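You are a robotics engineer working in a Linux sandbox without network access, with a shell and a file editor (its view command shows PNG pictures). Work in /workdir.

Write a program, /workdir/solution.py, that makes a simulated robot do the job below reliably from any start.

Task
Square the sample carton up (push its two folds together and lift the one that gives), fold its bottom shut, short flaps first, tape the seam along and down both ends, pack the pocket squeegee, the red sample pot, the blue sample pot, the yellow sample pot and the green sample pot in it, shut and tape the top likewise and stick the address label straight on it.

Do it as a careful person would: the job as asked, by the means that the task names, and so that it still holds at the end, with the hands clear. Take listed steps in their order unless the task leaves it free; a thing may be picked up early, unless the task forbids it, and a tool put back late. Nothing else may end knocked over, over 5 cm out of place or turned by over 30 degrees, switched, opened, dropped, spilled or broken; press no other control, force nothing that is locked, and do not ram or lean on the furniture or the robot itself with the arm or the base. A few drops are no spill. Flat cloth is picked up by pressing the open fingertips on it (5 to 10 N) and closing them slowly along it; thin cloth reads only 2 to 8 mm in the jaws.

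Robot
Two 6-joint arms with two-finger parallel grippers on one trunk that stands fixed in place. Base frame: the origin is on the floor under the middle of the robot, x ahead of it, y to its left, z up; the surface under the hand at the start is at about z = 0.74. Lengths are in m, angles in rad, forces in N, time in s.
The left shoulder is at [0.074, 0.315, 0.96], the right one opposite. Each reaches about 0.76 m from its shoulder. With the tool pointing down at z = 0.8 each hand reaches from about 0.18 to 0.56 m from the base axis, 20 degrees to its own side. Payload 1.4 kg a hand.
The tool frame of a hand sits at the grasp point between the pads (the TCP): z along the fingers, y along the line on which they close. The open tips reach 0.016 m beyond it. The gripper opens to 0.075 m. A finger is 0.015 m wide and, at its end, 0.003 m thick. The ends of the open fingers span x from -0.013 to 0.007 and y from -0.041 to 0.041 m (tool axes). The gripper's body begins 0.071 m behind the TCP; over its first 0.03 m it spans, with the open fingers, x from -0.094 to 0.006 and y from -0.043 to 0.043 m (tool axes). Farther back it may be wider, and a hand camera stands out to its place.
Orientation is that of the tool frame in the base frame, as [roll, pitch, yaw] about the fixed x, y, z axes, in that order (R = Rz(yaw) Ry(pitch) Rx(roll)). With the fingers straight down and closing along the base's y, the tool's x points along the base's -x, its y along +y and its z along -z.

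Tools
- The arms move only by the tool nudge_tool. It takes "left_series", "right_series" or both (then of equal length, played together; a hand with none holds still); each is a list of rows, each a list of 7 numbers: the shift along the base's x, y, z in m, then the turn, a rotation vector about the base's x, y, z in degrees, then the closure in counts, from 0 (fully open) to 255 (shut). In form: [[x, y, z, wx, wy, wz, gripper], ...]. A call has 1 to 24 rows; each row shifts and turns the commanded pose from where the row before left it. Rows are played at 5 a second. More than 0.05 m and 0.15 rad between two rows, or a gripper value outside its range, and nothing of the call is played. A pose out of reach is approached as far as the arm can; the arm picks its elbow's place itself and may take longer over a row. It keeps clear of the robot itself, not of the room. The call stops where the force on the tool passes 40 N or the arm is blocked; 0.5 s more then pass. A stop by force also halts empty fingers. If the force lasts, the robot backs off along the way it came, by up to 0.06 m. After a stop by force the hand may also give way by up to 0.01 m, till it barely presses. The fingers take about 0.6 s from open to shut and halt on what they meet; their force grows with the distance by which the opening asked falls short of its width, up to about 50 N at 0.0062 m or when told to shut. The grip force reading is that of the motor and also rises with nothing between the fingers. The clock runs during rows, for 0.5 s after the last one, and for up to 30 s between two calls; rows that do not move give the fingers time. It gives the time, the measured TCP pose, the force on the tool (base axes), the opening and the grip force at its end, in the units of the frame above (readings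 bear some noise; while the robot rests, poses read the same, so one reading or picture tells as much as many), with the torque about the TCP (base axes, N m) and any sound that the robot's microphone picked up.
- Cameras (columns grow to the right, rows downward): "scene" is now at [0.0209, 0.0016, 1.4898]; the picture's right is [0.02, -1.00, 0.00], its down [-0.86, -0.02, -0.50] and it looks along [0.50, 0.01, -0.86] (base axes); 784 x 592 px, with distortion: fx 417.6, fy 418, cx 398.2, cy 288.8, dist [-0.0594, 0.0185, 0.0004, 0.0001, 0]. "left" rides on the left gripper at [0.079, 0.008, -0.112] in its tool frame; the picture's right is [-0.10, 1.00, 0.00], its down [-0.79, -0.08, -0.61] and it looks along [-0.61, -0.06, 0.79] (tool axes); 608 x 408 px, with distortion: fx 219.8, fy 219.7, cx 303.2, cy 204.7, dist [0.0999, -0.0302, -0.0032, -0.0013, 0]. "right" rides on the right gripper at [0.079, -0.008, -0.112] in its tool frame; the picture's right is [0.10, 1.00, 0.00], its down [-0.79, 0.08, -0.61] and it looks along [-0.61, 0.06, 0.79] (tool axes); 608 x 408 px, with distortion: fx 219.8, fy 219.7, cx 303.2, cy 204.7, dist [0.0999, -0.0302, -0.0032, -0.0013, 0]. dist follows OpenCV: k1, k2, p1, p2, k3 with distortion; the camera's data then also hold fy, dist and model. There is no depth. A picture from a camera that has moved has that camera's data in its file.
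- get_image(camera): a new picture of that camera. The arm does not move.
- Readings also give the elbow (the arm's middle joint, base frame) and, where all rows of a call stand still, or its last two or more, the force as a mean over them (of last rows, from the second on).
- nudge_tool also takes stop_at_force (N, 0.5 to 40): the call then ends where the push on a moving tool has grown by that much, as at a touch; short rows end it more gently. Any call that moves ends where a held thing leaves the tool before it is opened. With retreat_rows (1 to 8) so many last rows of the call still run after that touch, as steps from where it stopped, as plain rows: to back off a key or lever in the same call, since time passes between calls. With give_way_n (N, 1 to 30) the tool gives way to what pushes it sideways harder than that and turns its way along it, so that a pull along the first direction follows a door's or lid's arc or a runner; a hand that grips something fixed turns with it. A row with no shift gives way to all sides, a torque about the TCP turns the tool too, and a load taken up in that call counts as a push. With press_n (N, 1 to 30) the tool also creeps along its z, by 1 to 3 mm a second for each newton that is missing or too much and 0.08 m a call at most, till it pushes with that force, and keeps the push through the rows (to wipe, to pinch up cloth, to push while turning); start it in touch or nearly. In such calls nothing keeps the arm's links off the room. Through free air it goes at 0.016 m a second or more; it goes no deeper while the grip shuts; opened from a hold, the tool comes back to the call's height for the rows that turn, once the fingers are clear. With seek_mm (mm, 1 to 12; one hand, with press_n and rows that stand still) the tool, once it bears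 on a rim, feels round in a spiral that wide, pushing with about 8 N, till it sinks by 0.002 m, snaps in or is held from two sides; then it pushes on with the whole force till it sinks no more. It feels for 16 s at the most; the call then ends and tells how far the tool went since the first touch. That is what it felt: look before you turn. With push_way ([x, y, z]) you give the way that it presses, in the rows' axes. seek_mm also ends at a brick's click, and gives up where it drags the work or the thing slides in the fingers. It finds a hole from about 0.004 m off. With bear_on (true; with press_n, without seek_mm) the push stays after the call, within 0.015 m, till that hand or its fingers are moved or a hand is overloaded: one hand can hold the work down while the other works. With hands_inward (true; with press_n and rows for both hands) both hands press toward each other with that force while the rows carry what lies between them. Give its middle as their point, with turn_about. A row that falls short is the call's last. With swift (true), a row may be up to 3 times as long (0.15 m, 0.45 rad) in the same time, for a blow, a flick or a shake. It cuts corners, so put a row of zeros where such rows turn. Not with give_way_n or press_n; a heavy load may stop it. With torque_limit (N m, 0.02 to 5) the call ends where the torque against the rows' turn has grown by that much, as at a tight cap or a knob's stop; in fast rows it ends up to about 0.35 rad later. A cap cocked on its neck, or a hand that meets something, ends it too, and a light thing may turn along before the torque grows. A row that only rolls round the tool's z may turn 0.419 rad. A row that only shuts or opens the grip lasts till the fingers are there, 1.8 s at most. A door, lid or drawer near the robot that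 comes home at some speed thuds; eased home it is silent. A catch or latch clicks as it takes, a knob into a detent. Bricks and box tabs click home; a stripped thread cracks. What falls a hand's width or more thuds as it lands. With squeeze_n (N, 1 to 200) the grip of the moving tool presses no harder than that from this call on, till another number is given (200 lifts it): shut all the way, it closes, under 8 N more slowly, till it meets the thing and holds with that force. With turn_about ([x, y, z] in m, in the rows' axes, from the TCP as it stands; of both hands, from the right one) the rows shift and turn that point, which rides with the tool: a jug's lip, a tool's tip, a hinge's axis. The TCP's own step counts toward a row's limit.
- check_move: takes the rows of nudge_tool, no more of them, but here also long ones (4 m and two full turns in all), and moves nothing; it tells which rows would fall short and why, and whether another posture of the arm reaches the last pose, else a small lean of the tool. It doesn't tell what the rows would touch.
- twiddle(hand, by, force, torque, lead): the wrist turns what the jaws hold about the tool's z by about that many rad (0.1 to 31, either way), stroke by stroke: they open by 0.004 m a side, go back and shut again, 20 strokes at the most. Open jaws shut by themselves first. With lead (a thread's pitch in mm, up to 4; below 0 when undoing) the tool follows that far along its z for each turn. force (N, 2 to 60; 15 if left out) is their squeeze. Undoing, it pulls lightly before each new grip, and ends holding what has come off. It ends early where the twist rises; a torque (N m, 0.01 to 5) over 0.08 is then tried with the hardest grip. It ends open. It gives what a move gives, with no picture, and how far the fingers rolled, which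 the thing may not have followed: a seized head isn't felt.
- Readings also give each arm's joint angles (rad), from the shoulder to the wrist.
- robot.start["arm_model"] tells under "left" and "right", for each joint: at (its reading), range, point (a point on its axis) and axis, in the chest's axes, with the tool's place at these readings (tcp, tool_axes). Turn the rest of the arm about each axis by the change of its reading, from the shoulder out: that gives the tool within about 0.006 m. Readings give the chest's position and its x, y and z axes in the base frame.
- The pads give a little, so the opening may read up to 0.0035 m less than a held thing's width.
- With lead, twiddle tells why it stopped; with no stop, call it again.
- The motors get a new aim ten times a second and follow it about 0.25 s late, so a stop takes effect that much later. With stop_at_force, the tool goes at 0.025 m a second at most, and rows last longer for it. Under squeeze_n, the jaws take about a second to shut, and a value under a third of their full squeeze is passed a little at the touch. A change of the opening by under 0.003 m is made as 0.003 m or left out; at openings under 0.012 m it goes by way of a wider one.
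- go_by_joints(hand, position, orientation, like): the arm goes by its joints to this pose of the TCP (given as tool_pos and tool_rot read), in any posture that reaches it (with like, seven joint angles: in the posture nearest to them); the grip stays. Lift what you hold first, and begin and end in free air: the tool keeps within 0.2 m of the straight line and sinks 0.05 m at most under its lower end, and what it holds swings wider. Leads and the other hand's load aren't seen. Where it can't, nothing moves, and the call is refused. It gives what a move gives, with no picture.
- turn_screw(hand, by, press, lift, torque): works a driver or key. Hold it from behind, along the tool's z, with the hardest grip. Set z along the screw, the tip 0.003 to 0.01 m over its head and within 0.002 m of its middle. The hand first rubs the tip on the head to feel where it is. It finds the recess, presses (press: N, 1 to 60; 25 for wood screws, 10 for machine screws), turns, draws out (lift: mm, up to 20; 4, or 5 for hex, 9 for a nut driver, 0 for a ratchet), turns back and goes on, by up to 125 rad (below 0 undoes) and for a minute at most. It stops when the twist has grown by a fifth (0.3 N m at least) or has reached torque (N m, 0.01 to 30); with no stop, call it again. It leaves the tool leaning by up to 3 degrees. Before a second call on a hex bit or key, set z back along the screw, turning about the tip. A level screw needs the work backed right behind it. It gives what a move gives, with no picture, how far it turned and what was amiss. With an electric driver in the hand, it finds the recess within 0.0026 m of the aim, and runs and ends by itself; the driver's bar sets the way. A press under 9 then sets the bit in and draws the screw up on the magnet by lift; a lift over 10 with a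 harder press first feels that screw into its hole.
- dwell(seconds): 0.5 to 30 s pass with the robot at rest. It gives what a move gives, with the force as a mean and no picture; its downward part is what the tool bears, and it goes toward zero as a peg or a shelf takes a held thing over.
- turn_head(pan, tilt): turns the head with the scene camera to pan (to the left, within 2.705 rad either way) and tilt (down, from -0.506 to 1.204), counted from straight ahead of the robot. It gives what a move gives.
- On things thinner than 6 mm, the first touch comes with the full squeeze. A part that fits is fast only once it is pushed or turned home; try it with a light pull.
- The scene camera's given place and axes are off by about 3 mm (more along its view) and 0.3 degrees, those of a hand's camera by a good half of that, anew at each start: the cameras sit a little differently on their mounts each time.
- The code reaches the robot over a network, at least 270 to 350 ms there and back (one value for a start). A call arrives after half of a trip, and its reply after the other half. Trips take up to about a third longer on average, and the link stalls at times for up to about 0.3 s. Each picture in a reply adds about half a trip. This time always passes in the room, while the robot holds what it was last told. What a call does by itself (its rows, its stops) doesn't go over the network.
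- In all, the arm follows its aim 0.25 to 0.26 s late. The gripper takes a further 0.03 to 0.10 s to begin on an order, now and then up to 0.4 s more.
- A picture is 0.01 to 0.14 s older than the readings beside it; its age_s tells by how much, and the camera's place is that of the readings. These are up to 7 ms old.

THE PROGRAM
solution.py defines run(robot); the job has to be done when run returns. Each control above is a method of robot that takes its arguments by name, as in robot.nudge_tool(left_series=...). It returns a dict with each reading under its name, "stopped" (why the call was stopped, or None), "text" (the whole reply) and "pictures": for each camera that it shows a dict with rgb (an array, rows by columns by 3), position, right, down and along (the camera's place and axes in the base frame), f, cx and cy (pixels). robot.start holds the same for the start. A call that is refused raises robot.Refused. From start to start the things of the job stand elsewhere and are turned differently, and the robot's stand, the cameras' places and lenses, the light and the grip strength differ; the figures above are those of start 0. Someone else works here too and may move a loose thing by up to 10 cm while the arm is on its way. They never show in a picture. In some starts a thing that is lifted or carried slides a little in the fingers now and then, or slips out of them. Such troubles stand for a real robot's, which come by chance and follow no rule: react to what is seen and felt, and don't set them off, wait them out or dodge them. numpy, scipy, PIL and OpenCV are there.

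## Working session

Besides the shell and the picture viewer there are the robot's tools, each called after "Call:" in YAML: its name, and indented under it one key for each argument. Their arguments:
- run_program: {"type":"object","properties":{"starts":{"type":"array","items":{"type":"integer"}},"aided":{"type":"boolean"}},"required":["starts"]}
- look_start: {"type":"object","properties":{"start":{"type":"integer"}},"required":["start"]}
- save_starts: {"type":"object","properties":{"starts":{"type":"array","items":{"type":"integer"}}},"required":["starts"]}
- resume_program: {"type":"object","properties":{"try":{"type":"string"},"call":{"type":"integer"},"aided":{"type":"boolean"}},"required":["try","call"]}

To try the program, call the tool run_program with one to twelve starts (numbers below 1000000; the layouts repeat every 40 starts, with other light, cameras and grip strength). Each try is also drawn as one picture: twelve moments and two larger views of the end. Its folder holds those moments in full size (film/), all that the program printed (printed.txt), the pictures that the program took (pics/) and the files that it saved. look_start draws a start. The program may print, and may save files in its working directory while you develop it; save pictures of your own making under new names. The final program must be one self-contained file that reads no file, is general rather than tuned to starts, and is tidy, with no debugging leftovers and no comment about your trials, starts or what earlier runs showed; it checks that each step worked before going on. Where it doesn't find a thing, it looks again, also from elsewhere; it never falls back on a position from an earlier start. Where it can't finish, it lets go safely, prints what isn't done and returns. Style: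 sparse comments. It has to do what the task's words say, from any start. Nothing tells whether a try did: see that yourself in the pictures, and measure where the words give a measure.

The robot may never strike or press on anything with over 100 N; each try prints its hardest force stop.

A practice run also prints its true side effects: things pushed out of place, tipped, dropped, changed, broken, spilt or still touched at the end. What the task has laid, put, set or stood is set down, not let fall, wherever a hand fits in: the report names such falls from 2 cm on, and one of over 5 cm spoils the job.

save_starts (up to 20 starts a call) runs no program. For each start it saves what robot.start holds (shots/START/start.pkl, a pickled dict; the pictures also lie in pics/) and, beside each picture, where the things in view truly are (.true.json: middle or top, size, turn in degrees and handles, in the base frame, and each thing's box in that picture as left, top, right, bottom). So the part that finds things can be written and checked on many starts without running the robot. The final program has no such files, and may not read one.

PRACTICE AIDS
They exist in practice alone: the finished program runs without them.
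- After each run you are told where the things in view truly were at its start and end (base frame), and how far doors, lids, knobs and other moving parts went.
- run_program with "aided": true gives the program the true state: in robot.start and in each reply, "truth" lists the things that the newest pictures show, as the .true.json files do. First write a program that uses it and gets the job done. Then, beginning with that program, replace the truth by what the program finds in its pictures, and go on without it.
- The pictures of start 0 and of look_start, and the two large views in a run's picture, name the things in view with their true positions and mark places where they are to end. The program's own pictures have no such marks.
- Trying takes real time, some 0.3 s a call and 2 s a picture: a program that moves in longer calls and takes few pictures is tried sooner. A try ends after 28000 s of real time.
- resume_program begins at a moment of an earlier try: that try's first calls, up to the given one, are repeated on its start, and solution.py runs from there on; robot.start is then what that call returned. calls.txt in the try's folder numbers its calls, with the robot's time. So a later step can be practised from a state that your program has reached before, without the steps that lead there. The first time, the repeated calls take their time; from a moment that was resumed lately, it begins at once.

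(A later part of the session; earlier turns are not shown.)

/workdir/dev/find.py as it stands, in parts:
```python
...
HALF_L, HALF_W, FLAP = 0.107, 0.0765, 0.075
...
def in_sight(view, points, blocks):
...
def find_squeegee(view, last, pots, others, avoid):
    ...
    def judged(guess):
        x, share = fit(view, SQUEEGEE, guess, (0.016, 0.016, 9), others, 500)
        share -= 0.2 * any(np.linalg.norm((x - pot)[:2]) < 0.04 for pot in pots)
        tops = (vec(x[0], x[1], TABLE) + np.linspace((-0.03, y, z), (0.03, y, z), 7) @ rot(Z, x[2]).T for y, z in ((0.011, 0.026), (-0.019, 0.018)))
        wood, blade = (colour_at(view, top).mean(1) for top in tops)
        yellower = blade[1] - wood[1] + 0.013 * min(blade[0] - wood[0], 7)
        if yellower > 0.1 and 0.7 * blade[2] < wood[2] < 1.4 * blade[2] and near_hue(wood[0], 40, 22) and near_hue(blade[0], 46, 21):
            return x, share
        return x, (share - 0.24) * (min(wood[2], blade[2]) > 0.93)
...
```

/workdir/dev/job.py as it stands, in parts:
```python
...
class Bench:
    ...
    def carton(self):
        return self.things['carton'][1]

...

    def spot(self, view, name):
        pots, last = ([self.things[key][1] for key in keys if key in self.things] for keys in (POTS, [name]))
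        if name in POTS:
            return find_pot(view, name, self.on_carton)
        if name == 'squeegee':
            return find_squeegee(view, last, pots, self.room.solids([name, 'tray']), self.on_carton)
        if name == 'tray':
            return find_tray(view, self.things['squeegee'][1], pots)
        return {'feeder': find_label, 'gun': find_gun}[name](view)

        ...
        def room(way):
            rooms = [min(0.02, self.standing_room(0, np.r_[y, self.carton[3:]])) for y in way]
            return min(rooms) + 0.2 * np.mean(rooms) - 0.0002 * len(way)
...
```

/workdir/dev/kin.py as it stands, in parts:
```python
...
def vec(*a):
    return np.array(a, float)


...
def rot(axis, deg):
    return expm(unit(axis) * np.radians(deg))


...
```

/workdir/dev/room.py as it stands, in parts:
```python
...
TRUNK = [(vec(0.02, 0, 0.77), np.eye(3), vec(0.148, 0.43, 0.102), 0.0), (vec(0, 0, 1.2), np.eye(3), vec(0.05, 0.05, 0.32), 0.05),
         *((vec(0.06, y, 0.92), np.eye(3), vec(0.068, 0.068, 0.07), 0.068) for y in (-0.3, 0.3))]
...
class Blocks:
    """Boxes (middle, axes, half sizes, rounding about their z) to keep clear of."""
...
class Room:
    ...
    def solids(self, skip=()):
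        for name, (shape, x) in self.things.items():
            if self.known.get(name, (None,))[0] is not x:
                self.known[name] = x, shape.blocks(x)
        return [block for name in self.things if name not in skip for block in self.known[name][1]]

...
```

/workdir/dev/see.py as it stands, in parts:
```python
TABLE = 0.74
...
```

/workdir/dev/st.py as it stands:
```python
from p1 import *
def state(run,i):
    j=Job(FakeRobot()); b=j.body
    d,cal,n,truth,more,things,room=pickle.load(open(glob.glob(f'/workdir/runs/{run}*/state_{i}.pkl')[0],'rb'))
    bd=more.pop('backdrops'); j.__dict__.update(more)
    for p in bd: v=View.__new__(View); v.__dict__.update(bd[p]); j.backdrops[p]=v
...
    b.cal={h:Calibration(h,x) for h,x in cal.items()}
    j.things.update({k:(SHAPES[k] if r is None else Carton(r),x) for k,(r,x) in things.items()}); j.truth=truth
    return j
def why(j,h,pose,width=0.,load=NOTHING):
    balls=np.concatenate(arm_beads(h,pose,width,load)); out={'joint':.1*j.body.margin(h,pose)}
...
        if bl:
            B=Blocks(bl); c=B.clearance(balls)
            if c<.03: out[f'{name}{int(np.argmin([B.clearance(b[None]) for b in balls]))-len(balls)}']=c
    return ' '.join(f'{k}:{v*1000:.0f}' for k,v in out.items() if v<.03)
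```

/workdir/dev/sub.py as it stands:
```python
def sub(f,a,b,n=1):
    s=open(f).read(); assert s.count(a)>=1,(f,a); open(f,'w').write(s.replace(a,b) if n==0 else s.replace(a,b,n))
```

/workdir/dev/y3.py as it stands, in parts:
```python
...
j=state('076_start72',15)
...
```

View /workdir/pics/b.png

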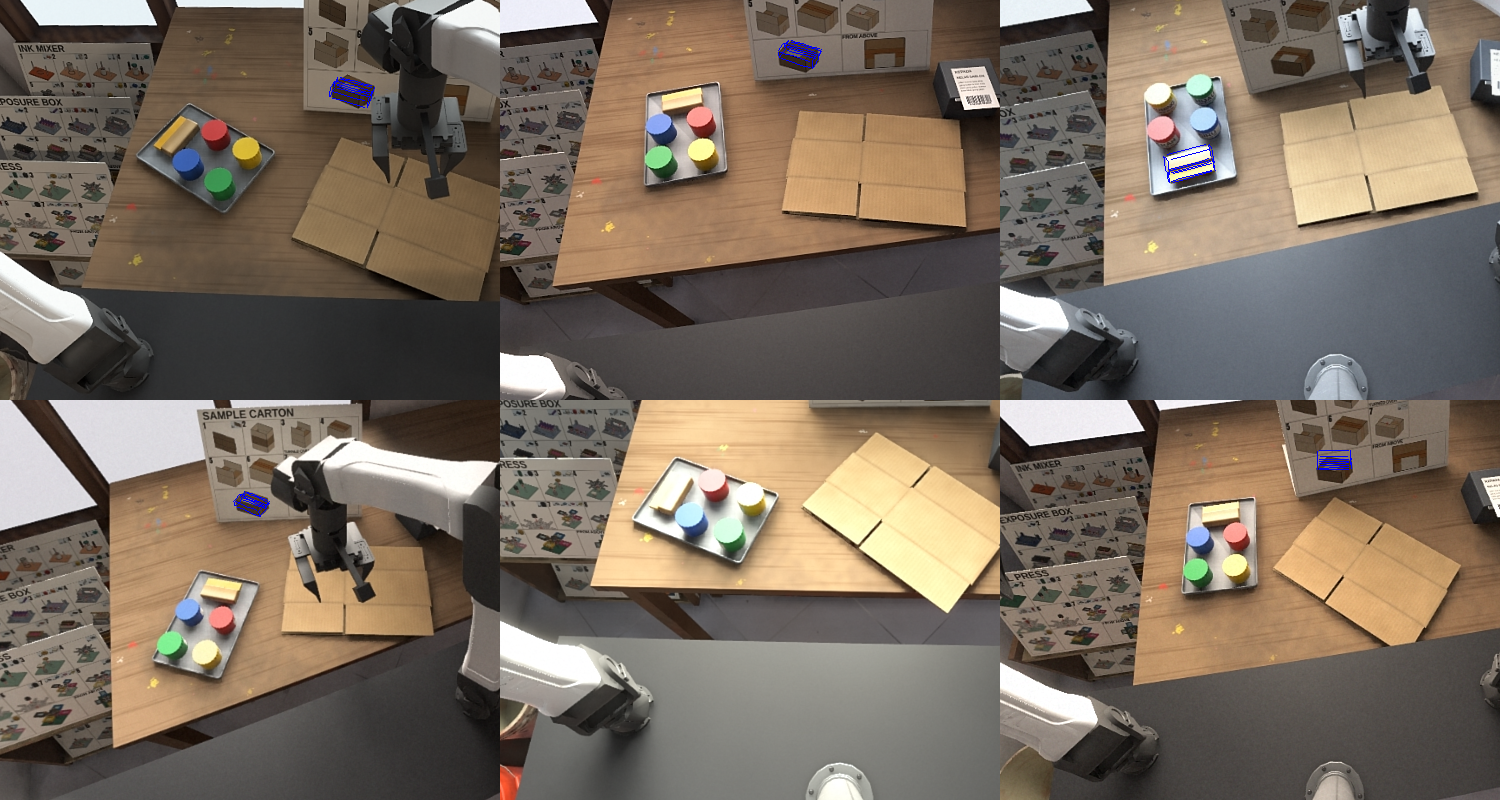

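```bash
cd /workdir/dev; cat room.py
```

```text
def beads(a, b, radius, count):
    return np.c_[np.linspace(a, b, count), np.full(count, radius)]


def finger_beads():
    z = np.linspace(0.0145, -0.068, 9)
    thick = np.interp(z, (-0.05, -0.012, 0.016), (0.022, 0.006, 0.003))
    back = np.interp(z, (-0.068, -0.038, -0.009, 0.016), (-0.075, -0.056, -0.033, -0.013))
    return np.concatenate([beads((0.007 - t / 2, t / 2, z), (x + t / 2, t / 2, z), t / 2, 4) for z, t, x in zip(z, thick, back)])


FINGER = finger_beads()
PALM = np.concatenate([beads((-0.009, y, -0.086), (-0.079, y, -0.086), 0.016, 4) for y in (-0.028, 0, 0.028)] + [
    beads((-0.044, 0, -0.115), (-0.044, 0, -0.166), 0.032, 3), beads((-0.01, 0, -0.135), (0.07, 0, -0.122), 0.007, 6), [(0.083, 0, -0.117, 0.019)]])
FOREARM = np.c_[np.linspace((0, 0, 0.01), (0.225, 0, 0.06), 8), (0.066, 0.07, 0.07, 0.068, 0.062, 0.054, 0.046, 0.04)]
NOTHING = np.zeros((0, 4))
TIP = vec(-0.003, 0, 0.016)
TRUNK = [(vec(0.02, 0, 0.77), np.eye(3), vec(0.148, 0.43, 0.102), 0.0), (vec(0, 0, 1.2), np.eye(3), vec(0.05, 0.05, 0.32), 0.05),
         *((vec(0.06, y, 0.92), np.eye(3), vec(0.068, 0.068, 0.07), 0.068) for y in (-0.3, 0.3))]


def carried(balls, p, R):
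    return np.c_[p + balls[:, :3] @ R.T, balls[:, 3]]


def arm_beads(h, pose, width=0.0, load=NOTHING):
    """Balls (x, y, z, radius) that cover the load and the fingers, and those that cover the rest of the arm."""
    finger = FINGER + vec(0, width / 2, 0, 0)
    q = ik(h, *pose[:2])[0]
    _, _, P, axes = chain(h, q)
    wrist = P[4] + np.outer((0, 0.5, 0, 0), P[3] - P[4]) + np.outer((0, 0, 0.037, 0.075), SIDE[h] * axes[4])
    links = np.r_[np.c_[np.r_[wrist, P[1] + np.outer((0.55, 0.75), P[2] - P[1])], np.full(6, 0.04)],
                  carried(FOREARM, P[2], _rz(-SIDE[h] * q[0]) @ _ry(q[1] + q[2] - PI / 2))]
    return carried(np.r_[load, finger, finger * vec(1, -1, 1, 1)], *pose[:2]), np.r_[carried(PALM, *pose[:2]), links]


class Blocks:
    """Boxes (middle, axes, half sizes, rounding about their z) to keep clear of."""

    def __init__(self, blocks):
        self.middle, self.R, self.half, self.rounding = map(np.array, zip(*blocks))

    def clearance(self, balls):
        d, r = abs((balls[:, :3] - self.middle[:, None]) @ self.R) - self.half[:, None], self.rounding[:, None]

        def outside(a, b):
            return np.hypot(np.maximum(a, 0), np.maximum(b, 0)) + np.minimum(np.maximum(a, b), 0)
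        return (outside(outside(d[..., 0] + r, d[..., 1] + r) - r, d[..., 2]) - balls[:, 3]).min()


def between(a, b):
    return (cdist(a[:, :3], b[:, :3]) - a[:, None, 3] - b[None, :, 3]).min()


def standing_at(x):
    return vec(x[0], x[1], TABLE), rot(Z, x[2])


class Room:
    """What stands where, and how the arms get about in between."""

    def __init__(self, body):
        self.body, self.things, self.known, self.edge = body, {}, {}, 0.0
        self.held, self.unknown_below = dict.fromkeys(SIDE, NOTHING), TABLE + 0.09
        self.fixed, self.trunk = list(TRUNK), Blocks(TRUNK)

    def add_poster(self, ends):
        u = unit(vec(*ends[1] - ends[0], 0))
        R = frame(rot(u, 15) @ Z, u)
        self.fixed.append((vec(*ends.mean(0), TABLE) + R @ vec(0, -0.02, 0.14), R, vec(max(np.linalg.norm(ends[1] - ends[0]) / 2, 0.21), 0.02, 0.145), 0.0))

    def solids(self, skip=()):
        for name, (shape, x) in self.things.items():
            if self.known.get(name, (None,))[0] is not x:
                self.known[name] = x, shape.blocks(x)
        return [block for name in self.things if name not in skip for block in self.known[name][1]]

    def blocks(self, skip=()):
        return self.fixed + self.solids(skip)

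    def judge(self, h, skip=(), width=0.0, load=NOTHING, more=(), apart=False):
        """A function that tells how much room, in m, a pose leaves; 0.1 rad to a joint's limit counts as 0.01 m."""
        blocks = Blocks(self.blocks(skip) + list(more))
        other = OTHER[h]
        beside = np.concatenate(arm_beads(other, self.body.pose(other), self.body.width(other), self.held[other]))

        def room(pose):
            tips, arm = arm_beads(h, pose, width, load)
            balls = np.r_[tips, arm]
            return min(0.1 * self.body.margin(h, pose), blocks.clearance(balls), (arm[:, 2] - arm[:, 3]).min() - TABLE,
                       between(balls, beside) if apart else 1.0)
        return room

    def spare(self, stations, widths=(0.0, 0.0), loads=(NOTHING, NOTHING)):
        """The least room that the left and the right hand have, beside the carton, at these stations."""
        blocks, least = Blocks(self.blocks(['carton'])), 1.0
        for station in stations:
            arms = []
            for h, pose in station.items():
                tips, arm = arm_beads(h, pose, widths[h == 'right'], loads[h == 'right'])
                arms.append(np.r_[tips, arm])
                least = min(least, 0.1 * self.body.margin(h, pose), blocks.clearance(arms[-1]), (arm[:, 2] - arm[:, 3]).min() - TABLE)
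                if len(pose) > 2 and self.trunk.clearance(arm) < 0.02 + 0.004 * np.linalg.norm(pose[2][:3]):
                    least = min(least, self.trunk.clearance(arm_beads(h, self.body.command(h, pose))[1]) + 0.008)
            if len(arms) == 2:
                gap = between(*arms)
                least = min(least, gap + 0.004, 2.5 * gap - 0.008)
        return least

    def route(self, h, goal):
        """Poses through free air to the goal, straight in the joints or by a detour."""
        cal, width = self.body.cal[h], max(self.body.width(h), self.body.opening(h))
        berths = [(middle, R, half + 0.014, rounding + 0.014) for middle, R, half, rounding in self.solids()]
        unknown = vec(0.6, 0, self.unknown_below - 0.1), np.eye(3), vec(1, 1, 0.1), 0.0
        room = self.judge(h, self.things, width, self.held[h], [*berths, unknown], apart=True)
        ends = self.body.aim(h), goal
        q0, q1 = (np.clip(cal.joints(*pose[:2])[0], Q_MIN + 0.07, Q_MAX - 0.07) for pose in ends)
        tight = [room(pose) for pose in ends]
        rng, detours = np.random.default_rng(0), []
        for _ in range(150):
            shares = np.sort(rng.uniform(0, 1, rng.integers(1, 3))).round(rng.integers(0, 2))
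            raised = vec(0, -0.25, -0.1, 0.1, 0, 0) + vec(0.25, 0.2, 0.25, 0.35, 0.25, 0.2) * rng.normal(size=(len(shares), 6))
            detours.append([q0, *np.clip(q0 + shares[:, None] * (q1 - q0) + raised * rng.uniform(0.3, 1.5), Q_MIN + vec(0.25, 0.25, 0.6, 0.25, 0.25, 0.25), Q_MAX - 0.25), q1])
        best = -1.0, None
        for way in [[q0, q1]] + sorted(detours, key=lambda w: np.linalg.norm(np.diff(w, axis=0), axis=1).sum()):
            stations = np.concatenate([np.linspace(a, b, int(abs(b - a).max() / 0.085) + 2)[1:] for a, b in zip(way, way[1:])])
            worst = 1.0
            for q in rng.permutation(stations):
                need = min(0.015, *(t + 0.03 * np.linalg.norm(q - e) for t, e in zip(tight, (q0, q1))))
                worst = min(worst, room(cal.true(*chain(h, q)[:2])) - need)
                if worst < best[0]:
                    break
            if worst > best[0]:
                best = worst, stations
            if worst > -0.003:
                break
        return [cal.true(*chain(h, q)[:2]) for q in best[1][:-1]] + [goal], best[0]

    def travel(self, **goals):
        """Takes the hands through free air, together if their ways stay apart."""
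        self.body.relax(*goals)
        for h in self.body.astray & set(goals):
            self.body.anchor(h)
        ways = {h: self.route(h, goal) for h, goal in goals.items()}
        if len(ways) == 2:
            n = max(len(way) for way, _ in ways.values())
            even = {h: way + way[-1:] * (n - len(way)) for h, (way, _) in ways.items()}
            gaps = [between(*(np.concatenate(arm_beads(h, even[h][k], self.body.width(h), self.held[h])) for h in SIDE)) for k in range(n)]
            if min(gaps) > min(0.03, gaps[0] - 0.003, gaps[-1] - 0.003) and min(spare for _, spare in ways.values()) > -0.01:
                return self.body.move(**even, step=0.049, turn=0.148)
            for h in sorted(ways, key=lambda h: -ways[h][1]):
                self.travel(**{h: goals[h]})
        else:
            self.body.move(**{h: way for h, (way, _) in ways.items()}, step=0.049, turn=0.148)


def climb(worth, start, scale, rounds=150, enough=np.inf):
    """The numbers near start that are worth the most."""
    rng, best = np.random.default_rng(0), vec(*start)
    most = worth(best)
    for size in np.geomspace(1.0, 0.06, rounds):
        if most > enough:
            break
        trial = best + size * vec(*scale) * rng.normal(size=len(best)) * (rng.random(len(best)) < 0.75)
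        value = worth(trial)
        if value > most:
            best, most = trial, value
    return best


def eased(room, pose, pivot, shift=0.0, enough=0.012):
    """The pose, turned about a point of the tool and shifted sideways as little as gives it enough room."""
    point = pose[0] + pose[1] @ pivot

    def bent(d):
        R = expm(0.15 * d[:3]) @ pose[1]
        return point + shift * vec(d[3], d[4], 0) - R @ pivot, R
    return bent(climb(lambda d: min(room(bent(d)), enough) - 0.0006 * np.linalg.norm(d), np.zeros(5), np.ones(5), 130, enough - 1e-4))


def way_up(room, pose, height, pivot=TIP, step=0.028):
    """Poses that lead up from this one, bent as far as the reach and the things around ask."""
    way, count = [pose[:2]], int(np.ceil(height / step))
    for k in range(count):
        way.append(eased(room, shifted(way[-1], height / count * Z), pivot, 0.005, min(0.014, room(pose) + 0.003 * (k + 1))))
    return way
```

```bash
cd /workdir/dev; cat sub.py; grep -n "fixed\|on_carton" *.py | grep -v "^[a-z][0-9]\|bak\|final_\|^ed"; sed -n 260,470p job.py
```

```text
def sub(f,a,b,n=1):
    s=open(f).read(); assert s.count(a)>=1,(f,a); open(f,'w').write(s.replace(a,b) if n==0 else s.replace(a,b,n))
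dbg.py:169:        b.__dict__.update(d); job.__dict__.update(more); room['fixed'] = job.room.fixed + [f for f in room['fixed'] if f[0][0] > .3]; job.room.__dict__.update(room)
dbg.py:182:            if i == 0: log('  edge', round(job.room.edge, 3), 'poster', [p[0].round(3) for p in job.room.fixed[4:]])
job.py:70:            return find_pot(view, name, self.on_carton)
job.py:72:            return find_squeegee(view, last, pots, self.room.solids([name, 'tray']), self.on_carton)
job.py:83:    def on_carton(self, point):
room.py:67:        self.fixed, self.trunk = list(TRUNK), Blocks(TRUNK)
room.py:72:        self.fixed.append((vec(*ends.mean(0), TABLE) + R @ vec(0, -0.02, 0.14), R, vec(max(np.linalg.norm(ends[1] - ends[0]) / 2, 0.21), 0.02, 0.145), 0.0))
room.py:81:        return self.fixed + self.solids(skip)
st.py:7:    j.room.edge=room['edge']; j.room.fixed=j.room.fixed+[f for f in room['fixed'] if f[0][0]>.3]
st.py:13:    for name,bl in [('slab',j.room.fixed[:2]),('base',j.room.fixed[2:4]),('poster',j.room.fixed[4:])]+[(k,s.blocks(x)) for k,(s,x) in j.things.items() if k!='carton']:
            return np.linspace(a, b, int(max(np.linalg.norm((b - a)[:2]) / 0.02, abs(b - a)[2] / 8)) + 2)

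        def room(way):
            rooms = [min(0.02, self.standing_room(0, np.r_[y, self.carton[3:]])) for y in way]
            return min(rooms) + 0.2 * np.mean(rooms) - 0.0002 * len(way)
        halfways = (x + (spot - x) * shares for shares in product((0, 0.5, 1), repeat=3))
        return max((np.r_[leg(x, halfway), leg(halfway, spot)[1:]] for halfway in halfways), key=room)

    def slide(self, spot):
        body = self.body
        x = self.begin(lambda x: {h: dragging(h, x, x, 0, 0.015) for h in SIDE}, 0.08)[:3]
        body.move(**{h: [dragging(h, x, x, force) for force in (0, 6)] for h in SIDE}, step=0.008)
        off = {h: (body.pose(h)[0] - body.aim(h)[0]) * vec(1, 1, 0) for h in SIDE}
        way = [*self.sliding_way(x, spot), spot, spot]
        body.follow([{h: shifted(dragging(h, b, a, 6), off[h]) for h in SIDE} for a, b in zip(way, way[1:])], limit=5, yielding=SIDE, step=0.012)
        body.let_up(*SIDE)
        self.expect(spot)
        self.finish(0.07)

    def take(self, stance, need=None, usual=None):
        height = MIDDLE[self.roll]

        def station(x):
            if self.room.spare([clamp(x, height, stance(x), 0, 0.015)]) < -0.012:
                raise Trouble('the hands have no room at the carton')
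            return clamp(x, height, stance(x), 0, 0.02)
        x = self.begin(station, 0.08, need, usual)
        self.body.through([clamp(x, height, stance(x), force) for force in (0, self.clamp_force())], step=0.008, rest=2)
        return x, stance(x)

    def clamp_force(self):
        return 10 if self.packed else 6

    def convey(self, stations, **pace):
        """Moves the clamped carton a stretch at a time, as long as it keeps the hands apart."""
        body = self.body
        for k in range(0, len(stations), 2):
            body.through(stations[k:k + 2], **pace)
            felt, meant = (np.linalg.norm(where('left')[0] - where('right')[0]) for where in (body.pose, body.aim))
            if felt < meant - 0.02:
                raise Trouble('the carton slipped from the hands')

    def put(self, spot, roll, stance, **free):
        height = MIDDLE[roll]
        self.body.through([clamp(spot, height - 0.002, stance, self.clamp_force()), clamp(spot, height, stance),
                           clamp(spot, height, stance, 0, 0.022)], step=0.008)
        self.expect(spot, roll)
        self.finish(0.08, **free)

    def carry(self, goal):
        """Carries the carton toward a spot, as far as the hands have room without a new hold."""
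        def hold(*spots):
            return self.clamp_room(self.roll, *spots, askew=self.clamp_room(self.roll, self.carton)[0] < 0.003)
        x = self.carton[:3]
        enough = min(0.008, hold(x)[0], hold(goal)[0]) - 0.002
        spot = next((y for y in np.linspace(goal, x, 4)[:3] if hold(x, y)[0] > enough), (x + goal) / 2)
        x, stance = self.take(lambda x: hold(x, spot)[1])
        swept = np.concatenate([outline(self.roll, y) for y in np.linspace(x, np.r_[spot, x[3:]], 12)])
        blocks = Blocks(self.room.blocks(['carton']))
        lift = max((0.018, 0.028, 0.042, 0.065), key=lambda up: min(0.004, blocks.clearance(swept + vec(0, 0, up - 0.008, 0))) - 0.05 * up)
        height, force, weight = MIDDLE[self.roll] + lift, self.clamp_force(), 0.6 * len(self.packed)
        self.convey([clamp(y, height, stance, force, weight=weight) for y in np.linspace(x[:3], spot, 6)], step=0.012, turn=0.05)
        self.put(spot, self.roll, stance, walls=16 * (self.roll == 0))

    def rolling_room(self, x, stance=(66, 0)):
        """The lying tube must also stand far enough off for its mouth to show."""
        return min(self.room.spare([clamp(x, MIDDLE[self.roll], stance, 0, 0.015)]), 1.0 if self.roll else 0.3 * (x[0] - 0.32))

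    def roll_over(self):
        """Turns the carton a quarter turn forward between both hands."""
        roll, below, ahead = self.roll, MIDDLE[self.roll], FORWARD[self.roll]

        def station(spot, share, force=0.0):
            a = np.radians(88 * share)
            height = below * np.cos(a) + ahead * np.sin(a) + np.interp(share, (0, 0.7, 1), (0.02, 0.016, 0.006))
            return clamp(x[:3] + min(1.0, 2 * share) * (spot - x[:3]), height, (first - 88 * share, 0), force)

        def worth(spot):
            load = held_by(clamp(x, below, (first, 0))['left'], outline(roll, x))
            room = min(self.room.spare([station(spot, share) for share in (0.25, 0.5, 0.75)], loads=(load, NOTHING)),
                       self.room.spare([clamp(spot, ahead, (first - 88, 0), 0, 0.015)]),
                       self.standing_room(roll + 90, np.r_[spot, x[3:]]), self.clamp_room(roll + 90, spot)[0])
            return min(room, 0.012) - 0.0007 * (((spot - ROLLING) / vec(0.05, 0.05, 8)) ** 2).sum()
        self.loose = {}
        x, (first, _) = self.take(lambda x: max(((66, 0), (58, 0), (73, 0)), key=lambda s: min(0.01, self.rolling_room(x, s))),
                                  self.rolling_room, ROLLING)
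        spot = best_spot(worth, ROLLING)
        self.loose = {'walls': 8 * (roll == 0), 'former': self.things['carton']}
        self.expect(spot, roll + 90, short=0, long=0)
        self.convey([station(spot, share, 6) for share in np.linspace(0, 1, 14)], step=0.02, turn=0.08)
        self.put(spot, roll + 90, (first - 88, 0), **self.loose)
        if self.roll == roll:
            raise Trouble('the carton falls back')


def best_spot(worth, usual):
    best = vec(*usual)
    for enough, ys, turns in ((0.011, (-0.08, -0.03, 0.02, 0.07), (-14, 0, 14)), (0.003, (-0.12, 0.11, 0.15, 0.19), (-20, -7, 7, 20))):
        if worth(best) < enough:
            start = max((vec(x, y, turn) + usual for x in (-0.09, -0.045, 0, 0.045) for y in ys for turn in turns), key=worth)
            best = max(best, climb(worth, start, (0.025, 0.025, 8), 90, 0.011), key=worth)
    return best


def flat_carton(x):
    return vec(*x[:2] + 0.075 * _rz(x[2])[:2, 0], np.degrees(x[2]), 2, 0, 0, 0, 0)


class Folder(Bench):
    """Squares the carton, folds its flaps and tapes them."""

    def scoop_slope(self, x):
        """The room for the right hand at the flat carton's fold, and its best slope."""
        return max((min(most, self.room.spare([{'right': scooping(x, along, 0, slope)} for along in (0.268, 0.238)], (0, 0.075))), slope) for slope, most in ((36, 0.012), (45, 0.007)))

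    def squaring_room(self, x):
        square = np.r_[tube(x, 0, 0, 0)[:2], x[2], 90, x[4:]]
        return min(self.scoop_slope(x)[0], self.room.spare([{'right': squeezing(x, 0.37)}], (0, 0.075)),
                   self.room.spare([{'left': backstop(x, lean, 0, 0.01), 'right': shearing(x, a, 5, 0.01)} for lean, a in ((48, 15), (54, 120))]),
                   self.clamp_room(0, square)[0])

    def expect_walls(self, angle):
        self.expect((*tube(self.carton, 0.075 * np.cos(np.radians(angle)), 0, 0)[:2], self.carton[2]), walls=angle)

    def open_tube(self):
        """Lifts the right fold and pushes it toward the left one until the walls part."""
        body, spans = self.body, []

        def station(x, gap=0.008, along=0.27, height=0.018):
            return {'left': backstop(x, 30, height if gap else -0.003, gap), 'right': scooping(x, along, height, self.scoop_slope(x)[1])}
        x = self.begin(station, 0.08, self.squaring_room, (0.38, -0.12, -95), right=0.075)
        body.through([station(x, *under) for under in ((0.005, 0.266, -0.003), (0, 0.25, -0.003), (0, 0.236, 0.002), (0, 0.225, 0.03))], step=0.006)
        body.move(right=squeezing(x, 0.37), step=0.006)
        for force in (6, 11, 16, 20, 24, 27, 30):
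            body.move(left=backstop(x, 30, force=force), right=squeezing(x, 0.363 - 0.0003 * force, force), step=0.006, rest=2)
            spans.append(np.linalg.norm(body.pose('right')[0] - body.pose('left')[0]))
            if spans[0] - spans[-1] > 0.008:
                break
        body.wait(3)
        _, u, _ = axes_of(x)
        body.move(right=[shifted(body.pose('right'), d) for d in (0.03 * u - 0.02 * Z, 0.085 * u - 0.03 * Z, 0.1 * u)], step=0.012)
        body.let_up('left')
        body.move(left=shifted(body.aim('left'), 0.008 * (Z - u)), step=0.01)
        self.expect(walls=14)
        self.finish(0.08, walls=12)

    def raise_walls(self):
        """Pushes the right fold up and over toward the left one."""
        body = self.body
        x = self.begin(lambda x: {'left': backstop(x, 48, 0.018, 0.008), 'right': shearing(x, x[3], 0, 0.02)}, 0.08)
        body.move(left=[backstop(x, 48, 0.004, -0.002), backstop(x, 48, gap=-0.002)], right=shearing(x, x[3]), step=0.006)
        first = max(x[3] + 3, 35)
        body.move(right=[shearing(x, a, np.interp(a, (10, 35), (6, 4))) for a in (x[3], *np.linspace(x[3] + 3, first, 6))], step=0.008)
        body.follow([{'right': shearing(x, a, 4)} for a in np.arange(first + 8, 110, 9)], limit=9, step=0.01)
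        body.move(left=backstop(x, 54, gap=-0.002), step=0.006)
        body.follow([{'right': shearing(x, a, 4)} for a in (115, 123, 123)], limit=9, step=0.01)
        body.wait(30)
        body.relax('right')
        body.move(right=[shearing(x, a, 2 * (a > 95)) for a in range(114, 60, -7)] + [shearing(x, 63, 0, 0.02)], step=0.012)
        body.move(left=backstop(x, 48, 0.005, 0.012), step=0.01)
        self.expect_walls(68)
        self.finish(0.08, walls=16)

    def rock(self, angle, seconds):
        """Leads the upper wall over, so that the creases are bent to that angle for a while."""
        body, braced = self.body, self.carton[3] < 78

        def station(x):
            return {'right': on_tube(x, x[3], height=0.015), **({'left': backstop(x, 48, 0.018, 0.008)} if braced else {})}

        def lead(angles):
            for a in angles:
                body.follow([{'right': on_tube(x, a, np.interp(a, (90, 135), (12, 9)), 0.08 * (a - x[3]))}], limit=6, yielding=['right'], step=0.01)
                if a < 100 and body.lag('right')[2] < -0.012:
                    raise Trouble('the hand slipped on the upper wall')
        x = self.begin(station, 0.05)
        if braced:
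            body.move(left=[backstop(x, 48, 0.004, -0.002), backstop(x, 48, gap=-0.002)], step=0.006)
        body.move(right=[on_tube(x, x[3], force) for force in (0, 12)], step=0.008)
        if braced:
            lead(np.arange(x[3] + 5, 101, 6))
            body.move(left=[backstop(x, 48, 0.004, 0.02), backstop(x, 60, 0.06, 0.07)], step=0.015)
            self.park('left')
        first = 98 if braced else x[3]
        lead([*np.linspace(first, angle, int(abs(angle - first) / 7) + 2)[1:], angle])
        body.wait(seconds)
        body.relax('right')
        body.move(right=[on_tube(x, a, 8 * (1 - share), 0.08 * (angle - x[3]) * (1 - share)) for a, share in zip(np.linspace(angle, 91, 6), np.linspace(0, 1, 6))], step=0.01)
        self.expect_walls(88)
        return self.finish(0.06, walls=16)[3]

    def square_up(self, within=1.6):
        seconds, back, least, standing, self.loose = 20, 90, 74, 88, {'walls': 16}
        for _ in range(10):
            if self.carton[3] > standing:
                self.arrange(self.rolling_room, ROLLING)
            angle = self.carton[3]
            if abs(angle - 90) < within:
                return
            if angle < 5:
                self.expect(walls=2)
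                self.open_tube()
            elif angle < least:
                self.raise_walls()
                least = 55
            elif angle < 90:
                self.rock(137, seconds)
                seconds, back, standing = 30, 90, 79
            else:
                back -= 1.2 * (angle - 90)
                self.rock(back, 0.5)
```

```bash
cd /workdir/dev; sed -n 470,760p job.py; sed -n 160,195p dbg.py
```

```text
                self.rock(back, 0.5)
        raise Trouble('the carton does not stay square')

    def turn_bottom_up(self):
        if not self.roll:
            self.square_up(2.5)
            self.roll_over()

    def stand_upright(self):
        while self.roll < 270:
            self.roll_over()

    def splay_long(self):
        """Bends the long flaps out a little, as the short ones do not pass a flap that leans in."""
        body = self.body

        def station(x, angle, moment=0.0):
            return {h: inside_long_flap(h, self.rim(x), angle, moment) for h in SIDE}
        x = self.begin(lambda x: station(x, 26), 0.05, lambda x: self.room.spare([station(x, a) for a in (26, -20)]), (0.41, -0.06, -88))
        body.move(**station(x, 2), step=0.008)
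        body.follow([station(x, *bend) for bend in ((-3, 0.15), (-9, 0.3), (-15, 0.36), (-19, 0.38), (-19, 0.38))], limit=3, step=0.008)
        body.wait(4)
        body.relax(*SIDE)
        body.through([station(x, -8), station(x, 8)], step=0.01)
        self.expect(long=-5)
        self.finish(0.05)

    def fold_short(self):
        body, deepest, self.loose = self.body, {'left': 135, 'right': 118 if self.packed else 135}, {'short': 20}

        def station(x, share, first=-25, pushing=1.0):
            angles = {h: first + share * (deepest[h] - first) for h in SIDE}
            return {h: on_short_flap(h, self.rim(x), a, pushing * np.interp(a, (-5, 0, 30, 140), (0, 0.08, 0.2, 0.42))) for h, a in angles.items()}
        for _ in range(3):
            if self.packed or self.flap_blocked:
                self.splay_long()
            first, self.flap_blocked = min(0, *self.carton[[5, 7]]) - 25, True
            x = self.begin(lambda x: station(x, 0, first, 0), 0.06, lambda x: self.room.spare([station(x, share) for share in (0, 0.4, 1)]), (0.41, -0.06, -88))
            body.through([station(x, share, first) for share in np.linspace(0.07, 1, 14)], step=0.012)
            blocked = max(body.lag(h)[2] for h in SIDE) > 0.012
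            body.wait(1 if blocked else 30)
            body.through([station(x, share, 55, max(0.0, 1.6 * share - 0.6)) for share in np.linspace(1, 0, 8)], step=0.015)
            self.expect(walls=np.clip(x[3], 88, 92), short=85)
            if self.finish(0.06, short=20)[[5, 7]].min() > 55 and not blocked:
                self.flap_blocked = False
                return self.expect(short=88)
        raise Trouble('the short flaps do not stay down')

    def taping_room(self, x):
        top, r = self.top(x), ROLLER_RADIUS
        u, loads = top[1], (NOTHING, held_by((GRIP_AT, GRIP), GUN_BEADS))
        early = (WALL + 0.015, -0.055, 5), (WALL, 0.018, 8), (0.025, r, 15, -8 * Z)
        late = (-WALL - 0.008, r + 0.002, 33), (-WALL - 0.006, -0.012, 45), (-WALL, -0.058, 47, 4 * u), (-WALL - 0.02, -0.05, 32)
        return min(self.room.spare([{'left': on_seam(top, 18), 'right': rolling(top, *w)} for w in early], (0.036, 0.024), loads),
                   self.room.spare([{'left': on_corner(top, 12), 'right': rolling(top, *w)} for w in late], (0, 0.024), loads))

    def steadying(self):
        """The right hand's hold and opening while the far flap is folded. Over the goods it must keep the short flap down."""
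        return (on_flap_root, 0.0) if self.packed else (astride_near_flap, 0.04)

    def folding_room(self, x):
        rim = self.rim(x)
        room = self.room.spare([{'left': on_far_flap(rim, -22), 'right': self.steadying()[0](rim, 1)}, {'left': on_far_flap(rim, 88, 0.6)},
                                {'left': holding_far_flap(rim, 88, 1.0), 'right': on_near_flap(rim, -22)}])
        return min(room, 0.009 + 0.25 * self.taping_room(x))

    def crease(self, h, first, station):
        """Leads one hand's long flap shut. A station is made from the angle, the moment and the other hand's counterpush."""
        for angle in (-8, 0, 6, 13, 21, 29, 37, 46, 55, 64, 73, 81, 88):
            if angle > first - 12:
                moment = np.interp(angle, (-5, 0, 10, 35, 90), (0, 0.2, 0.4, 0.48, 0.46))
                self.body.move(**station(angle, moment, 14 * moment * np.cos(np.radians(angle))), step=0.012)
                self.body.correct(h, 5, False)
                self.flap_blocked = np.linalg.norm(self.body.lag(h)) > 0.04
                if self.flap_blocked:
                    raise Trouble('a long flap is blocked')

    def fold_far(self):
        """The right hand keeps the carton in place."""
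        body, (hold, opening) = self.body, self.steadying()

        def station(x):
            return {'left': on_far_flap(self.rim(x), min(x[6], 0) - 22), 'right': hold(self.rim(x), height=0.02)}
        x = self.begin(station, 0.07, self.folding_room, TAPING, right=opening)
        rim = self.rim(x)
        try:
            if opening:
                body.move(right=hold(rim), step=0.008)
                body.jaws(right=0.001)
            body.follow([{'right': hold(rim, share)} for share in (0.12, 0.55, 1)], limit=4, yielding=['right'], step=0.008)
            self.crease('left', min(x[6], 0), lambda a, moment, push: {'left': on_far_flap(rim, a, moment), 'right': hold(rim, 1, push)})
            body.wait(8)
            body.relax('left')
            body.move(left=[on_far_flap(rim, a, max(0, a - 55) / 90) for a in (88, 78, 68, 58, 48, 30)], step=0.012)
        finally:
            body.let_up(*SIDE)
            body.jaws(right=opening)
        body.move(right=shifted(body.aim('right'), 0.025 * Z), step=0.012)
        self.expect(long=(x[4], 48))

    def fold_near(self):
        """The left hand keeps the carton in place and the far flap down."""
        body = self.body
        x = self.begin(lambda x: {'left': holding_far_flap(self.rim(x), x[6] - 16), 'right': on_near_flap(self.rim(x), x[4] - 22)}, 0.05, self.folding_room, TAPING)
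        rim = self.rim(x)
        body.follow([{'left': holding_far_flap(rim, x[6] + share * (88 - x[6]), 0.52 * share)} for share in (0, 0.25, 0.5, 0.75, 1)], limit=4, step=0.012)
        body.follow([{'left': holding_far_flap(rim, 88, moment)} for moment in (0.8, 1.0)], limit=4, yielding=['left'], step=0.012)
        self.crease('right', x[4], lambda a, moment, push: {'left': holding_far_flap(rim, 88, np.interp(a, (40, 85), (1.0, 0.6)), push),
                                                            'right': on_near_flap(rim, a, moment)})
        body.wait(30)
        # The left hand leaves first: its fingertip may have dug into the card.
        for h, on_flap in (('left', holding_far_flap), ('right', on_near_flap)):
            way = [on_flap(rim, a, max(0, a - 55) / 90) for a in (88, 78, 68, 58, 48, 36)]
            body.relax(h)
            body.move(**{h: way + [shifted(way[-1], 0.04 * Z)] * (h == 'left')}, step=0.012)
        self.expect(long=52)

    def fold_long(self):
        if self.flap_blocked and self.carton[6] < 15:
            self.fold_short()
        self.loose = {'long': 16}
        for _ in range(5):
            (self.fold_far if self.carton[6] < 32 else self.fold_near)()
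            if self.finish(0.06, long=16)[[4, 6]].min() > 40:
                return
        raise Trouble('the long flaps do not stay down')

    def close_look(self, h, name, confirmed):
        """A thing's place, turn and height as the hand above it sees them. A place confirmed from elsewhere holds where glare blinds the hand."""
        view, (shape, x), others = self.body.look(h), self.things[name], self.room.solids([name])
        fits = [fit(view, shape, (*x, 0), (span, span, 6 * (name not in POTS), 0.008), others, 2400) for span in (0.006, 0.013, 0.02)]
        least = 0.66 if name == 'squeegee' else 0.8
        return surest([*fits, (vec(*x, 0), 0.85 * least)], 0 if confirmed else least)

    def hover(self, h, name, grasp, opening):
        """Lowers an open hand round a thing after a close look at it."""
        confirmed = False
        for count in range(5):
            shape, x = self.things[name]
            pose = grasp(x)
            self.body.jaws(**{h: opening}, rows=1)
            ways = self.ways_up({h: pose}, 0.085, [name])
            self.room.travel(**{h: ways[h][-1]})
            seen = self.close_look(h, name, confirmed)
            if seen is not None:
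                self.things[name] = shape, seen[:3]
                turn, o = rot(Z, seen[2] - x[2]), standing_at(x)[0] - (seen[3] - np.clip(seen[3], -0.004, 0.003)) * Z
                way = [(standing_at(seen)[0] + turn @ (p - o), turn @ R) for p, R in ways[h]]
                if np.linalg.norm(seen[:2] - x[:2]) > 0.005 and min(self.body.margin(h, pose) for pose in way[:-1]) < 0.07:
                    continue
                self.descend({h: way[1:]})
                self.body.move(**{h: way[0]}, step=0.015)
                if self.body.lag(h)[2] < 0.012:
                    self.body.settle(h)
                    return way[0]
                self.rise(0.085, h, skip=[name])
            self.search(h, name, by_hand=count % 2)
            confirmed = np.linalg.norm((self.things[name][1] - x)[:2]) < 0.008
        raise Trouble(f'the {called(name)} is not where it was seen')

    def lift_gun(self, grasp):
        body = self.body
        for _ in range(3):
            pose = self.hover('right', 'gun', grasp, 0.06)
            body.jaws(right=0, rows=5)
            if 0.017 < body.width('right') < 0.03:
                x = self.things.pop('gun')[1]
                o, G = standing_at(x)
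                self.room.held['right'] = held_by(pose, carried(GUN_BEADS, o + GUN_HEIGHT * Z, G))
                body.load['right'] = 3.7, (o + G @ vec(0.015, 0, GUN_HEIGHT) - pose[0]) @ pose[1]
                return x
            body.jaws(right=0.06)
            self.rise(0.09, 'right')
            self.search('right', 'gun')
        raise Trouble('the tape gun could not be gripped')

    def leave_gun(self, x):
        self.body.load['right'], self.room.held['right'], self.things['gun'] = (0.0, np.zeros(3)), NOTHING, (GUN, x)

    def lay_gun(self, x, pose):
        body = self.body
        body.move(right=shifted(pose, 0.012 * Z), step=0.02)
        body.settle('right')
        body.move(right=pose, step=0.008)
        self.leave_gun(x)
        body.move(right=pose)
        body.jaws(right=0.06)
        self.rise(0.09, 'right', skip=['gun'])

    @staticmethod
    def turned_gun(x, yaw):
        return vec(*x[:2] + ((rot(Z, x[2]) - rot(Z, yaw)) @ HUB)[:2], yaw)

    def wrist_turn(self, x):
        """How far the gun must be turned for the hand to take it with the camera toward its nose."""
        return next((turn for turn in range(0, 60, 2) if self.body.margin('right', on_handle(self.turned_gun(x, x[2] + turn))) > 0.09), 60)

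    def gun_at_hand(self):
        return self.turned_gun(self.gun_home, self.gun_home[2] + self.wrist_turn(self.gun_home))

    def shift_gun(self, goal):
        """Moves the gun just over the table. The hand leans sideways if it does not reach the handle otherwise."""
        def hold(x, pitch, lean):
            return shifted(on_handle(x, grip=rot(X, lean) @ rot(Y, -pitch) @ DOWN), 0.0005 * abs(lean) * Z)

        def worth(x, pitch, lean):
            return min(0.2, *(self.body.margin('right', pose) for pose in (hold(x, pitch, lean), hold(goal, pitch, 0)))) - 0.003 * abs(lean)

        def grasp(x):
            plans.append(max(product((5, 15, 25, 35), range(-32, 33, 4)), key=lambda angles: worth(x, *angles)))
            return hold(x, *plans[-1])
        plans = []
        x = self.lift_gun(grasp)
        pitch, lean = plans[-1]
        way = [hold(x + share * (goal - x), pitch, (1 - share) * lean) for share in np.linspace(0, 1, 5)]
        self.body.move(right=[shifted(pose, 0.015 * Z) for pose in way], step=0.015, turn=0.06)
        self.lay_gun(goal, way[-1])

    def has_gun(self):
        if 'gun' not in self.things and self.body.width('right') < 0.012:
            self.leave_gun(self.gun_home)
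        return 'gun' not in self.things

    def take_gun(self):
        self.search('right', 'gun')
        if self.wrist_turn(self.things['gun'][1]) > 8:
            self.shift_gun(self.gun_at_hand())

        def grasp(x):
            if self.wrist_turn(x) > 16:
                raise Trouble('the tape gun does not lie at hand')
            return on_handle(x, self.wrist_turn(x))
        self.lift_gun(grasp)
        self.room.held['right'] = held_by((GRIP_AT, GRIP), GUN_BEADS)
        self.rise(0.12, 'right')

    def return_gun(self):
        x = self.gun_at_hand()
        ways = self.ways_up({'right': shifted(on_handle(x), 0.012 * Z)}, 0.11)
        self.room.travel(right=ways['right'][-1])
        self.body.move(right=ways['right'][:0:-1], step=0.025)
        self.lay_gun(x, on_handle(x))

    def straighten_gun(self):
        self.search('right', 'gun')
        if (abs(self.things['gun'][1] - self.gun_home) > (0.03, 0.03, 20)).any():
            self.shift_gun(self.gun_home)
        self.park()

    def hold_seam(self):
        """Presses both long flaps shut with the left hand. Gives its pose for a push along the seam."""
        body = self.body
        top = self.top(self.begin(lambda x: {'left': on_seam(self.top(x), 0, 0.055)}, 0.04, left=0.07))
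        body.follow([{'left': on_seam(top, force, z)} for force, z in ((1, 0.032), (4, 0.022), (8, 0.012), (14, 0.002))], limit=3, step=0.012)
        body.jaws(left=0.036)
        body.relax('left')
        body.move(left=on_seam(top, 18), step=0.012)
        p, R = body.pose('left')

        def brace(push):
            return pressing((p, R), push * top[1] - 18 * Z, p + R @ PAD_EDGE)
        body.move(left=brace(0), step=0.012)
        self.expect(long=90)
        return brace

    def glide(self, top, *way):
        """Takes the gun through the air, round an edge of the carton."""
        self.body.relax('right')
        self.body.move(right=[rolling(top, *w) for w in way], step=0.01, turn=0.05)
        self.body.settle('right')

    def roll_tape(self, top, *way):
        """Rolls the gun on the carton. Gives how far the roller stands from its aim at the end."""
        for w in way:
            self.body.follow([{'right': rolling(top, *w)}], limit=6, yielding=['right'], step=0.008, turn=0.05)
            lag = roller_of(self.body.pose('right')) - roller_of(self.body.aim('right'))
            if abs(lag[2]) > 0.03 or self.body.width('right') < 0.012:
                raise Trouble('the tape gun lost its way on the carton')
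        return lag

    def start_tape(self, top, brace):
        """Sticks the tape's end to the right wall and rolls it up. Gives the carton's top as the roller felt it."""
        body, u = self.body, top[1]
        self.room.travel(right=rolling(top, WALL + 0.02, 0.05, 5))
        for force, lean in ((6, 5), (8, -3), (9, 1)):
            self.glide(top, (WALL + 0.012, -0.056, lean))
            self.roll_tape(top, (WALL, -0.056, lean, -2 * u))
            body.heard = ''
            body.move(left=brace(0.7 * force), right=rolling(top, WALL, -0.056, lean, -force * u), step=0.008)
            off = self.roll_tape(top, *[(WALL, z, lean, -force * u) for z in (-0.045, -0.033, -0.021, -0.011)]) @ u
            top = (top[0] + (off - np.clip(off, -0.005, 0.005)) * u, *top[1:])


def run(robot):
    global JOB
    JOB = job = Job(Counted(robot))
    b, first = job.body, 0
    if RESUME:
        first = RESUME[1]
        d, cal, b.robot.n, b.robot.truth, more, things, room = pickle.load(open(f'/workdir/runs/{RESUME[0]}/state_{first}.pkl', 'rb'))
        b.__dict__.update(d); job.__dict__.update(more); room['fixed'] = job.room.fixed + [f for f in room['fixed'] if f[0][0] > .3]; job.room.__dict__.update(room)
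        b.cal = {h: Calibration(h, x) for h, x in cal.items()}
        for p in PANS:
            v = View.__new__(View); v.__dict__.update(more['backdrops'][p] if 'backdrops' in more else pickle.load(open('/workdir/runs/048_start16/v/0036_scene.pkl', 'rb')))
            if 'backdrops' not in more: v.backdrop = None; backdrop(v, v.things['carton'][1])
            job.backdrops[p] = v
        job.things.update({k: (SHAPES[k] if r is None else Carton(r), x) for k, (r, x) in things.items()})
        job.packed = list(job.packed); job.see_carton()
    for i, (text, step) in list(enumerate(job.steps()))[first:STOP]:
        keep(job, i)
        log(f'== {i} {text} call {b.robot.n} t={b.last["time_s"]:.0f} real {time.time() - T0:.0f}')
        try:
            job.attempt(step)
            if i == 0: log('  edge', round(job.room.edge, 3), 'poster', [p[0].round(3) for p in job.room.fixed[4:]])
        except Exception:
            log(traceback.format_exc()[-900:])
            return
    keep(job, i + 1)
    log(f'== end call {b.robot.n} t={b.last["time_s"]:.0f} real {time.time() - T0:.0f}')
```

```bash
cd /workdir/dev; sed -n 760,830p job.py; cat > ed8.py <<'E'
from sub import sub
sub('room.py',"self.fixed, self.trunk = list(TRUNK), Blocks(TRUNK)","self.poster, self.trunk = [], Blocks(TRUNK)")
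sub('room.py',"""        self.fixed.append((vec(*ends.mean(0), TABLE) + R @ vec(0, -0.02, 0.14), R, vec(max(np.linalg.norm(ends[1] - ends[0]) / 2, 0.21), 0.02, 0.145), 0.0))
""","""        half = vec(max(np.linalg.norm(ends[1] - ends[0]) / 2, 0.21), 0.02, 0.145)
        self.poster = [(vec(*ends.mean(0), TABLE) + R @ vec(0, -0.02, 0.14), R, half, 0.0)]
""")
sub('room.py',"return self.fixed + self.solids(skip)","return TRUNK + self.poster + self.solids(skip)")
sub('job.py',"""    def spot(self, view, name):
        pots,""","""    def spot(self, view, name):
        def misleading(point):
            on_carton = (abs((point - self.carton[:2]) @ rot(Z, self.carton[2])[:2, :2]) < (HALF_L, HALF_W)).all()
            return on_carton or not in_sight(view, vec(*point, TABLE + 0.03), self.room.poster)
        pots,""")
sub('job.py',"self.on_carton","misleading",0)
sub('job.py',"""    def on_carton(self, point):
        return bool((abs((point - self.carton[:2]) @ rot(Z, self.carton[2])[:2, :2]) < (HALF_L, HALF_W)).all())

""","")
sub('find.py',"""        share -= 0.2 * any(np.linalg.norm((x - pot)[:2]) < 0.04 for pot in pots)
""","""        share -= 0.2 * any(np.linalg.norm((x - pot)[:2]) < 0.04 for pot in pots)
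        share -= 0.3 * all(np.linalg.norm((x - other)[:2]) > 0.22 for other in (*pots, *last))
""")
sub('dbg.py',"room['fixed'] = job.room.fixed + [f for f in room['fixed'] if f[0][0] > .3]; ","room.setdefault('poster', [f for f in room.get('fixed', []) if f[0][0] > .3]); ")
sub('dbg.py',"job.room.fixed[4:]","job.room.poster")
sub('st.py',"j.room.fixed=j.room.fixed+[f for f in room['fixed'] if f[0][0]>.3]","j.room.poster=room.get('poster') or [f for f in room.get('fixed',[]) if f[0][0]>.3]")
sub('st.py',"('slab',j.room.fixed[:2]),('base',j.room.fixed[2:4]),('poster',j.room.fixed[4:])","('slab',TRUNK[:2]),('base',TRUNK[2:4]),('poster',j.room.poster)")
E
python3 ed8.py; grep -n "def keep" -A12 dbg.py; grep -ln "fixed" *.py; ./r f9.py | grep squeegee
```

```text
            top = (top[0] + (off - np.clip(off, -0.005, 0.005)) * u, *top[1:])
            body.relax('right')
            body.move(left=brace(0), right=rolling(top, WALL + 0.003, -0.007, lean), step=0.01)
            if 'rip' in body.heard:
                return top
            self.glide(top, (WALL + 0.012, -0.011, 5))
        raise Trouble('the tape does not stick')

    def lay_tape(self, top):
        body, u, r = self.body, top[1], ROLLER_RADIUS

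        def along(*places):
            return [(s, r, np.interp(s, (-0.1, -0.02, 0.025, 0.1), (32, 20, 15, 12)), -np.interp(s, (-0.1, -0.06), (6, 8)) * Z) for s in places]
        self.glide(top, (WALL + 0.002, 0.018, 8), (HALF_L - 0.01, 0.018, 12))
        self.roll_tape(top, (HALF_L - 0.011, r, 12, -3 * Z), *along(0.095, 0.078, 0.06, 0.042, 0.025))
        body.move(left=[(*body.aim('left'), 0.15 * body.goal['left'][2]), shifted(on_seam(top, 0, 0.025), -0.025 * u)], step=0.012)
        body.jaws(left=0, rows=1)
        body.move(left=[on_corner(top, 0, 0.03), on_corner(top, 0, 0.012)], step=0.02)
        body.settle('left')
        body.follow([{'left': on_corner(top, force)} for force in (3, 8, 14)], limit=3, yielding=['left'], step=0.012)
        self.roll_tape(top, *along(0.02, 0, -0.02, -0.04, -0.06, -0.08, -0.095))
        self.glide(top, (-0.098, r + 0.002, 32), (-0.105, r + 0.008, 32), (-WALL - 0.008, r + 0.002, 33))
        self.glide(top, (-WALL - 0.008, -0.002, 38), (-WALL - 0.006, -0.012, 45))
        self.roll_tape(top, (-WALL, -0.012, 46, 2 * u), *[(-WALL, z, 47, 4 * u) for z in (-0.014, -0.024, -0.036, -0.048, -0.058)])
        body.heard = ''
        for lean in (42, 37, 32, 28, 24):
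            if lean > 35 or 'snap' not in body.heard:
                self.roll_tape(top, (-WALL, -0.058, lean, 4 * u))
        body.relax('right')
        body.move(right=[rolling(top, *w) for w in ((-WALL - 0.002, -0.058, 32), (-WALL - 0.02, -0.05, 30), (-WALL - 0.02, 0, 22), (-WALL - 0.015, 0.06, 15))], step=0.012)
        body.move(right=rolling(top, 0.15, 0.07, 10))

    def is_taped(self):
        c, u, w = self.top(self.see_carton())
        end = c - (HALF_L + 0.002) * u
        return taped_share(self.seen[1], c - 0.09 * u, c + 0.09 * u, w) > 0.6 and taped_share(self.seen[1], end - 0.015 * Z, end - 0.04 * Z, w) > 0.2

    def tape(self):
        self.loose = {'long': 16}
        for _ in range(2):
            self.arrange(self.taping_room, TAPING)
            self.take_gun()
            self.see_carton()
            brace = self.hold_seam()
            self.lay_tape(self.start_tape(self.top(self.see_carton()), brace))
            self.body.let_up('left')
            self.rise(0.07, 'left')
            self.return_gun()
            self.park()
            if self.is_taped():
                return self.expect(short=90)
        raise Trouble('the tape does not lie on the seam')
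152:def keep(job, i):
153-    b = job.body
154-    d = {k: v for k, v in b.__dict__.items() if k not in ('robot', 'cal', 'last')}
155-    more = {k: v for k, v in job.__dict__.items() if k not in ('body', 'room', 'things', 'view', 'seen', 'loose')}
156-    more['backdrops'] = {p: {**v.__dict__, 'slopes': {}} for p, v in job.backdrops.items()}
157-    things = {k: (getattr(s, 'roll', None), x) for k, (s, x) in job.things.items()}
158-    room = {k: v for k, v in job.room.__dict__.items() if k not in ('body', 'things', 'known', 'trunk')}
159-    pickle.dump((d, {h: c.x for h, c in b.cal.items()}, b.robot.n, b.robot.truth, more, things, room), open(f'state_{i}.pkl', 'wb'))
160-
161-
162-def run(robot):
163-    global JOB
164-    JOB = job = Job(Counted(robot))
dbg.py
ed5.py
ed8.py
f14.py
final_081.py
p2.py
p6.py
st.py
t1.py
y5.py
y8.py
squeegee 133 [(1053, 0.32), (1108, 0.101)] [0.68 0.78 0.86 0.91 0.96] [0.89, 0.67]
```

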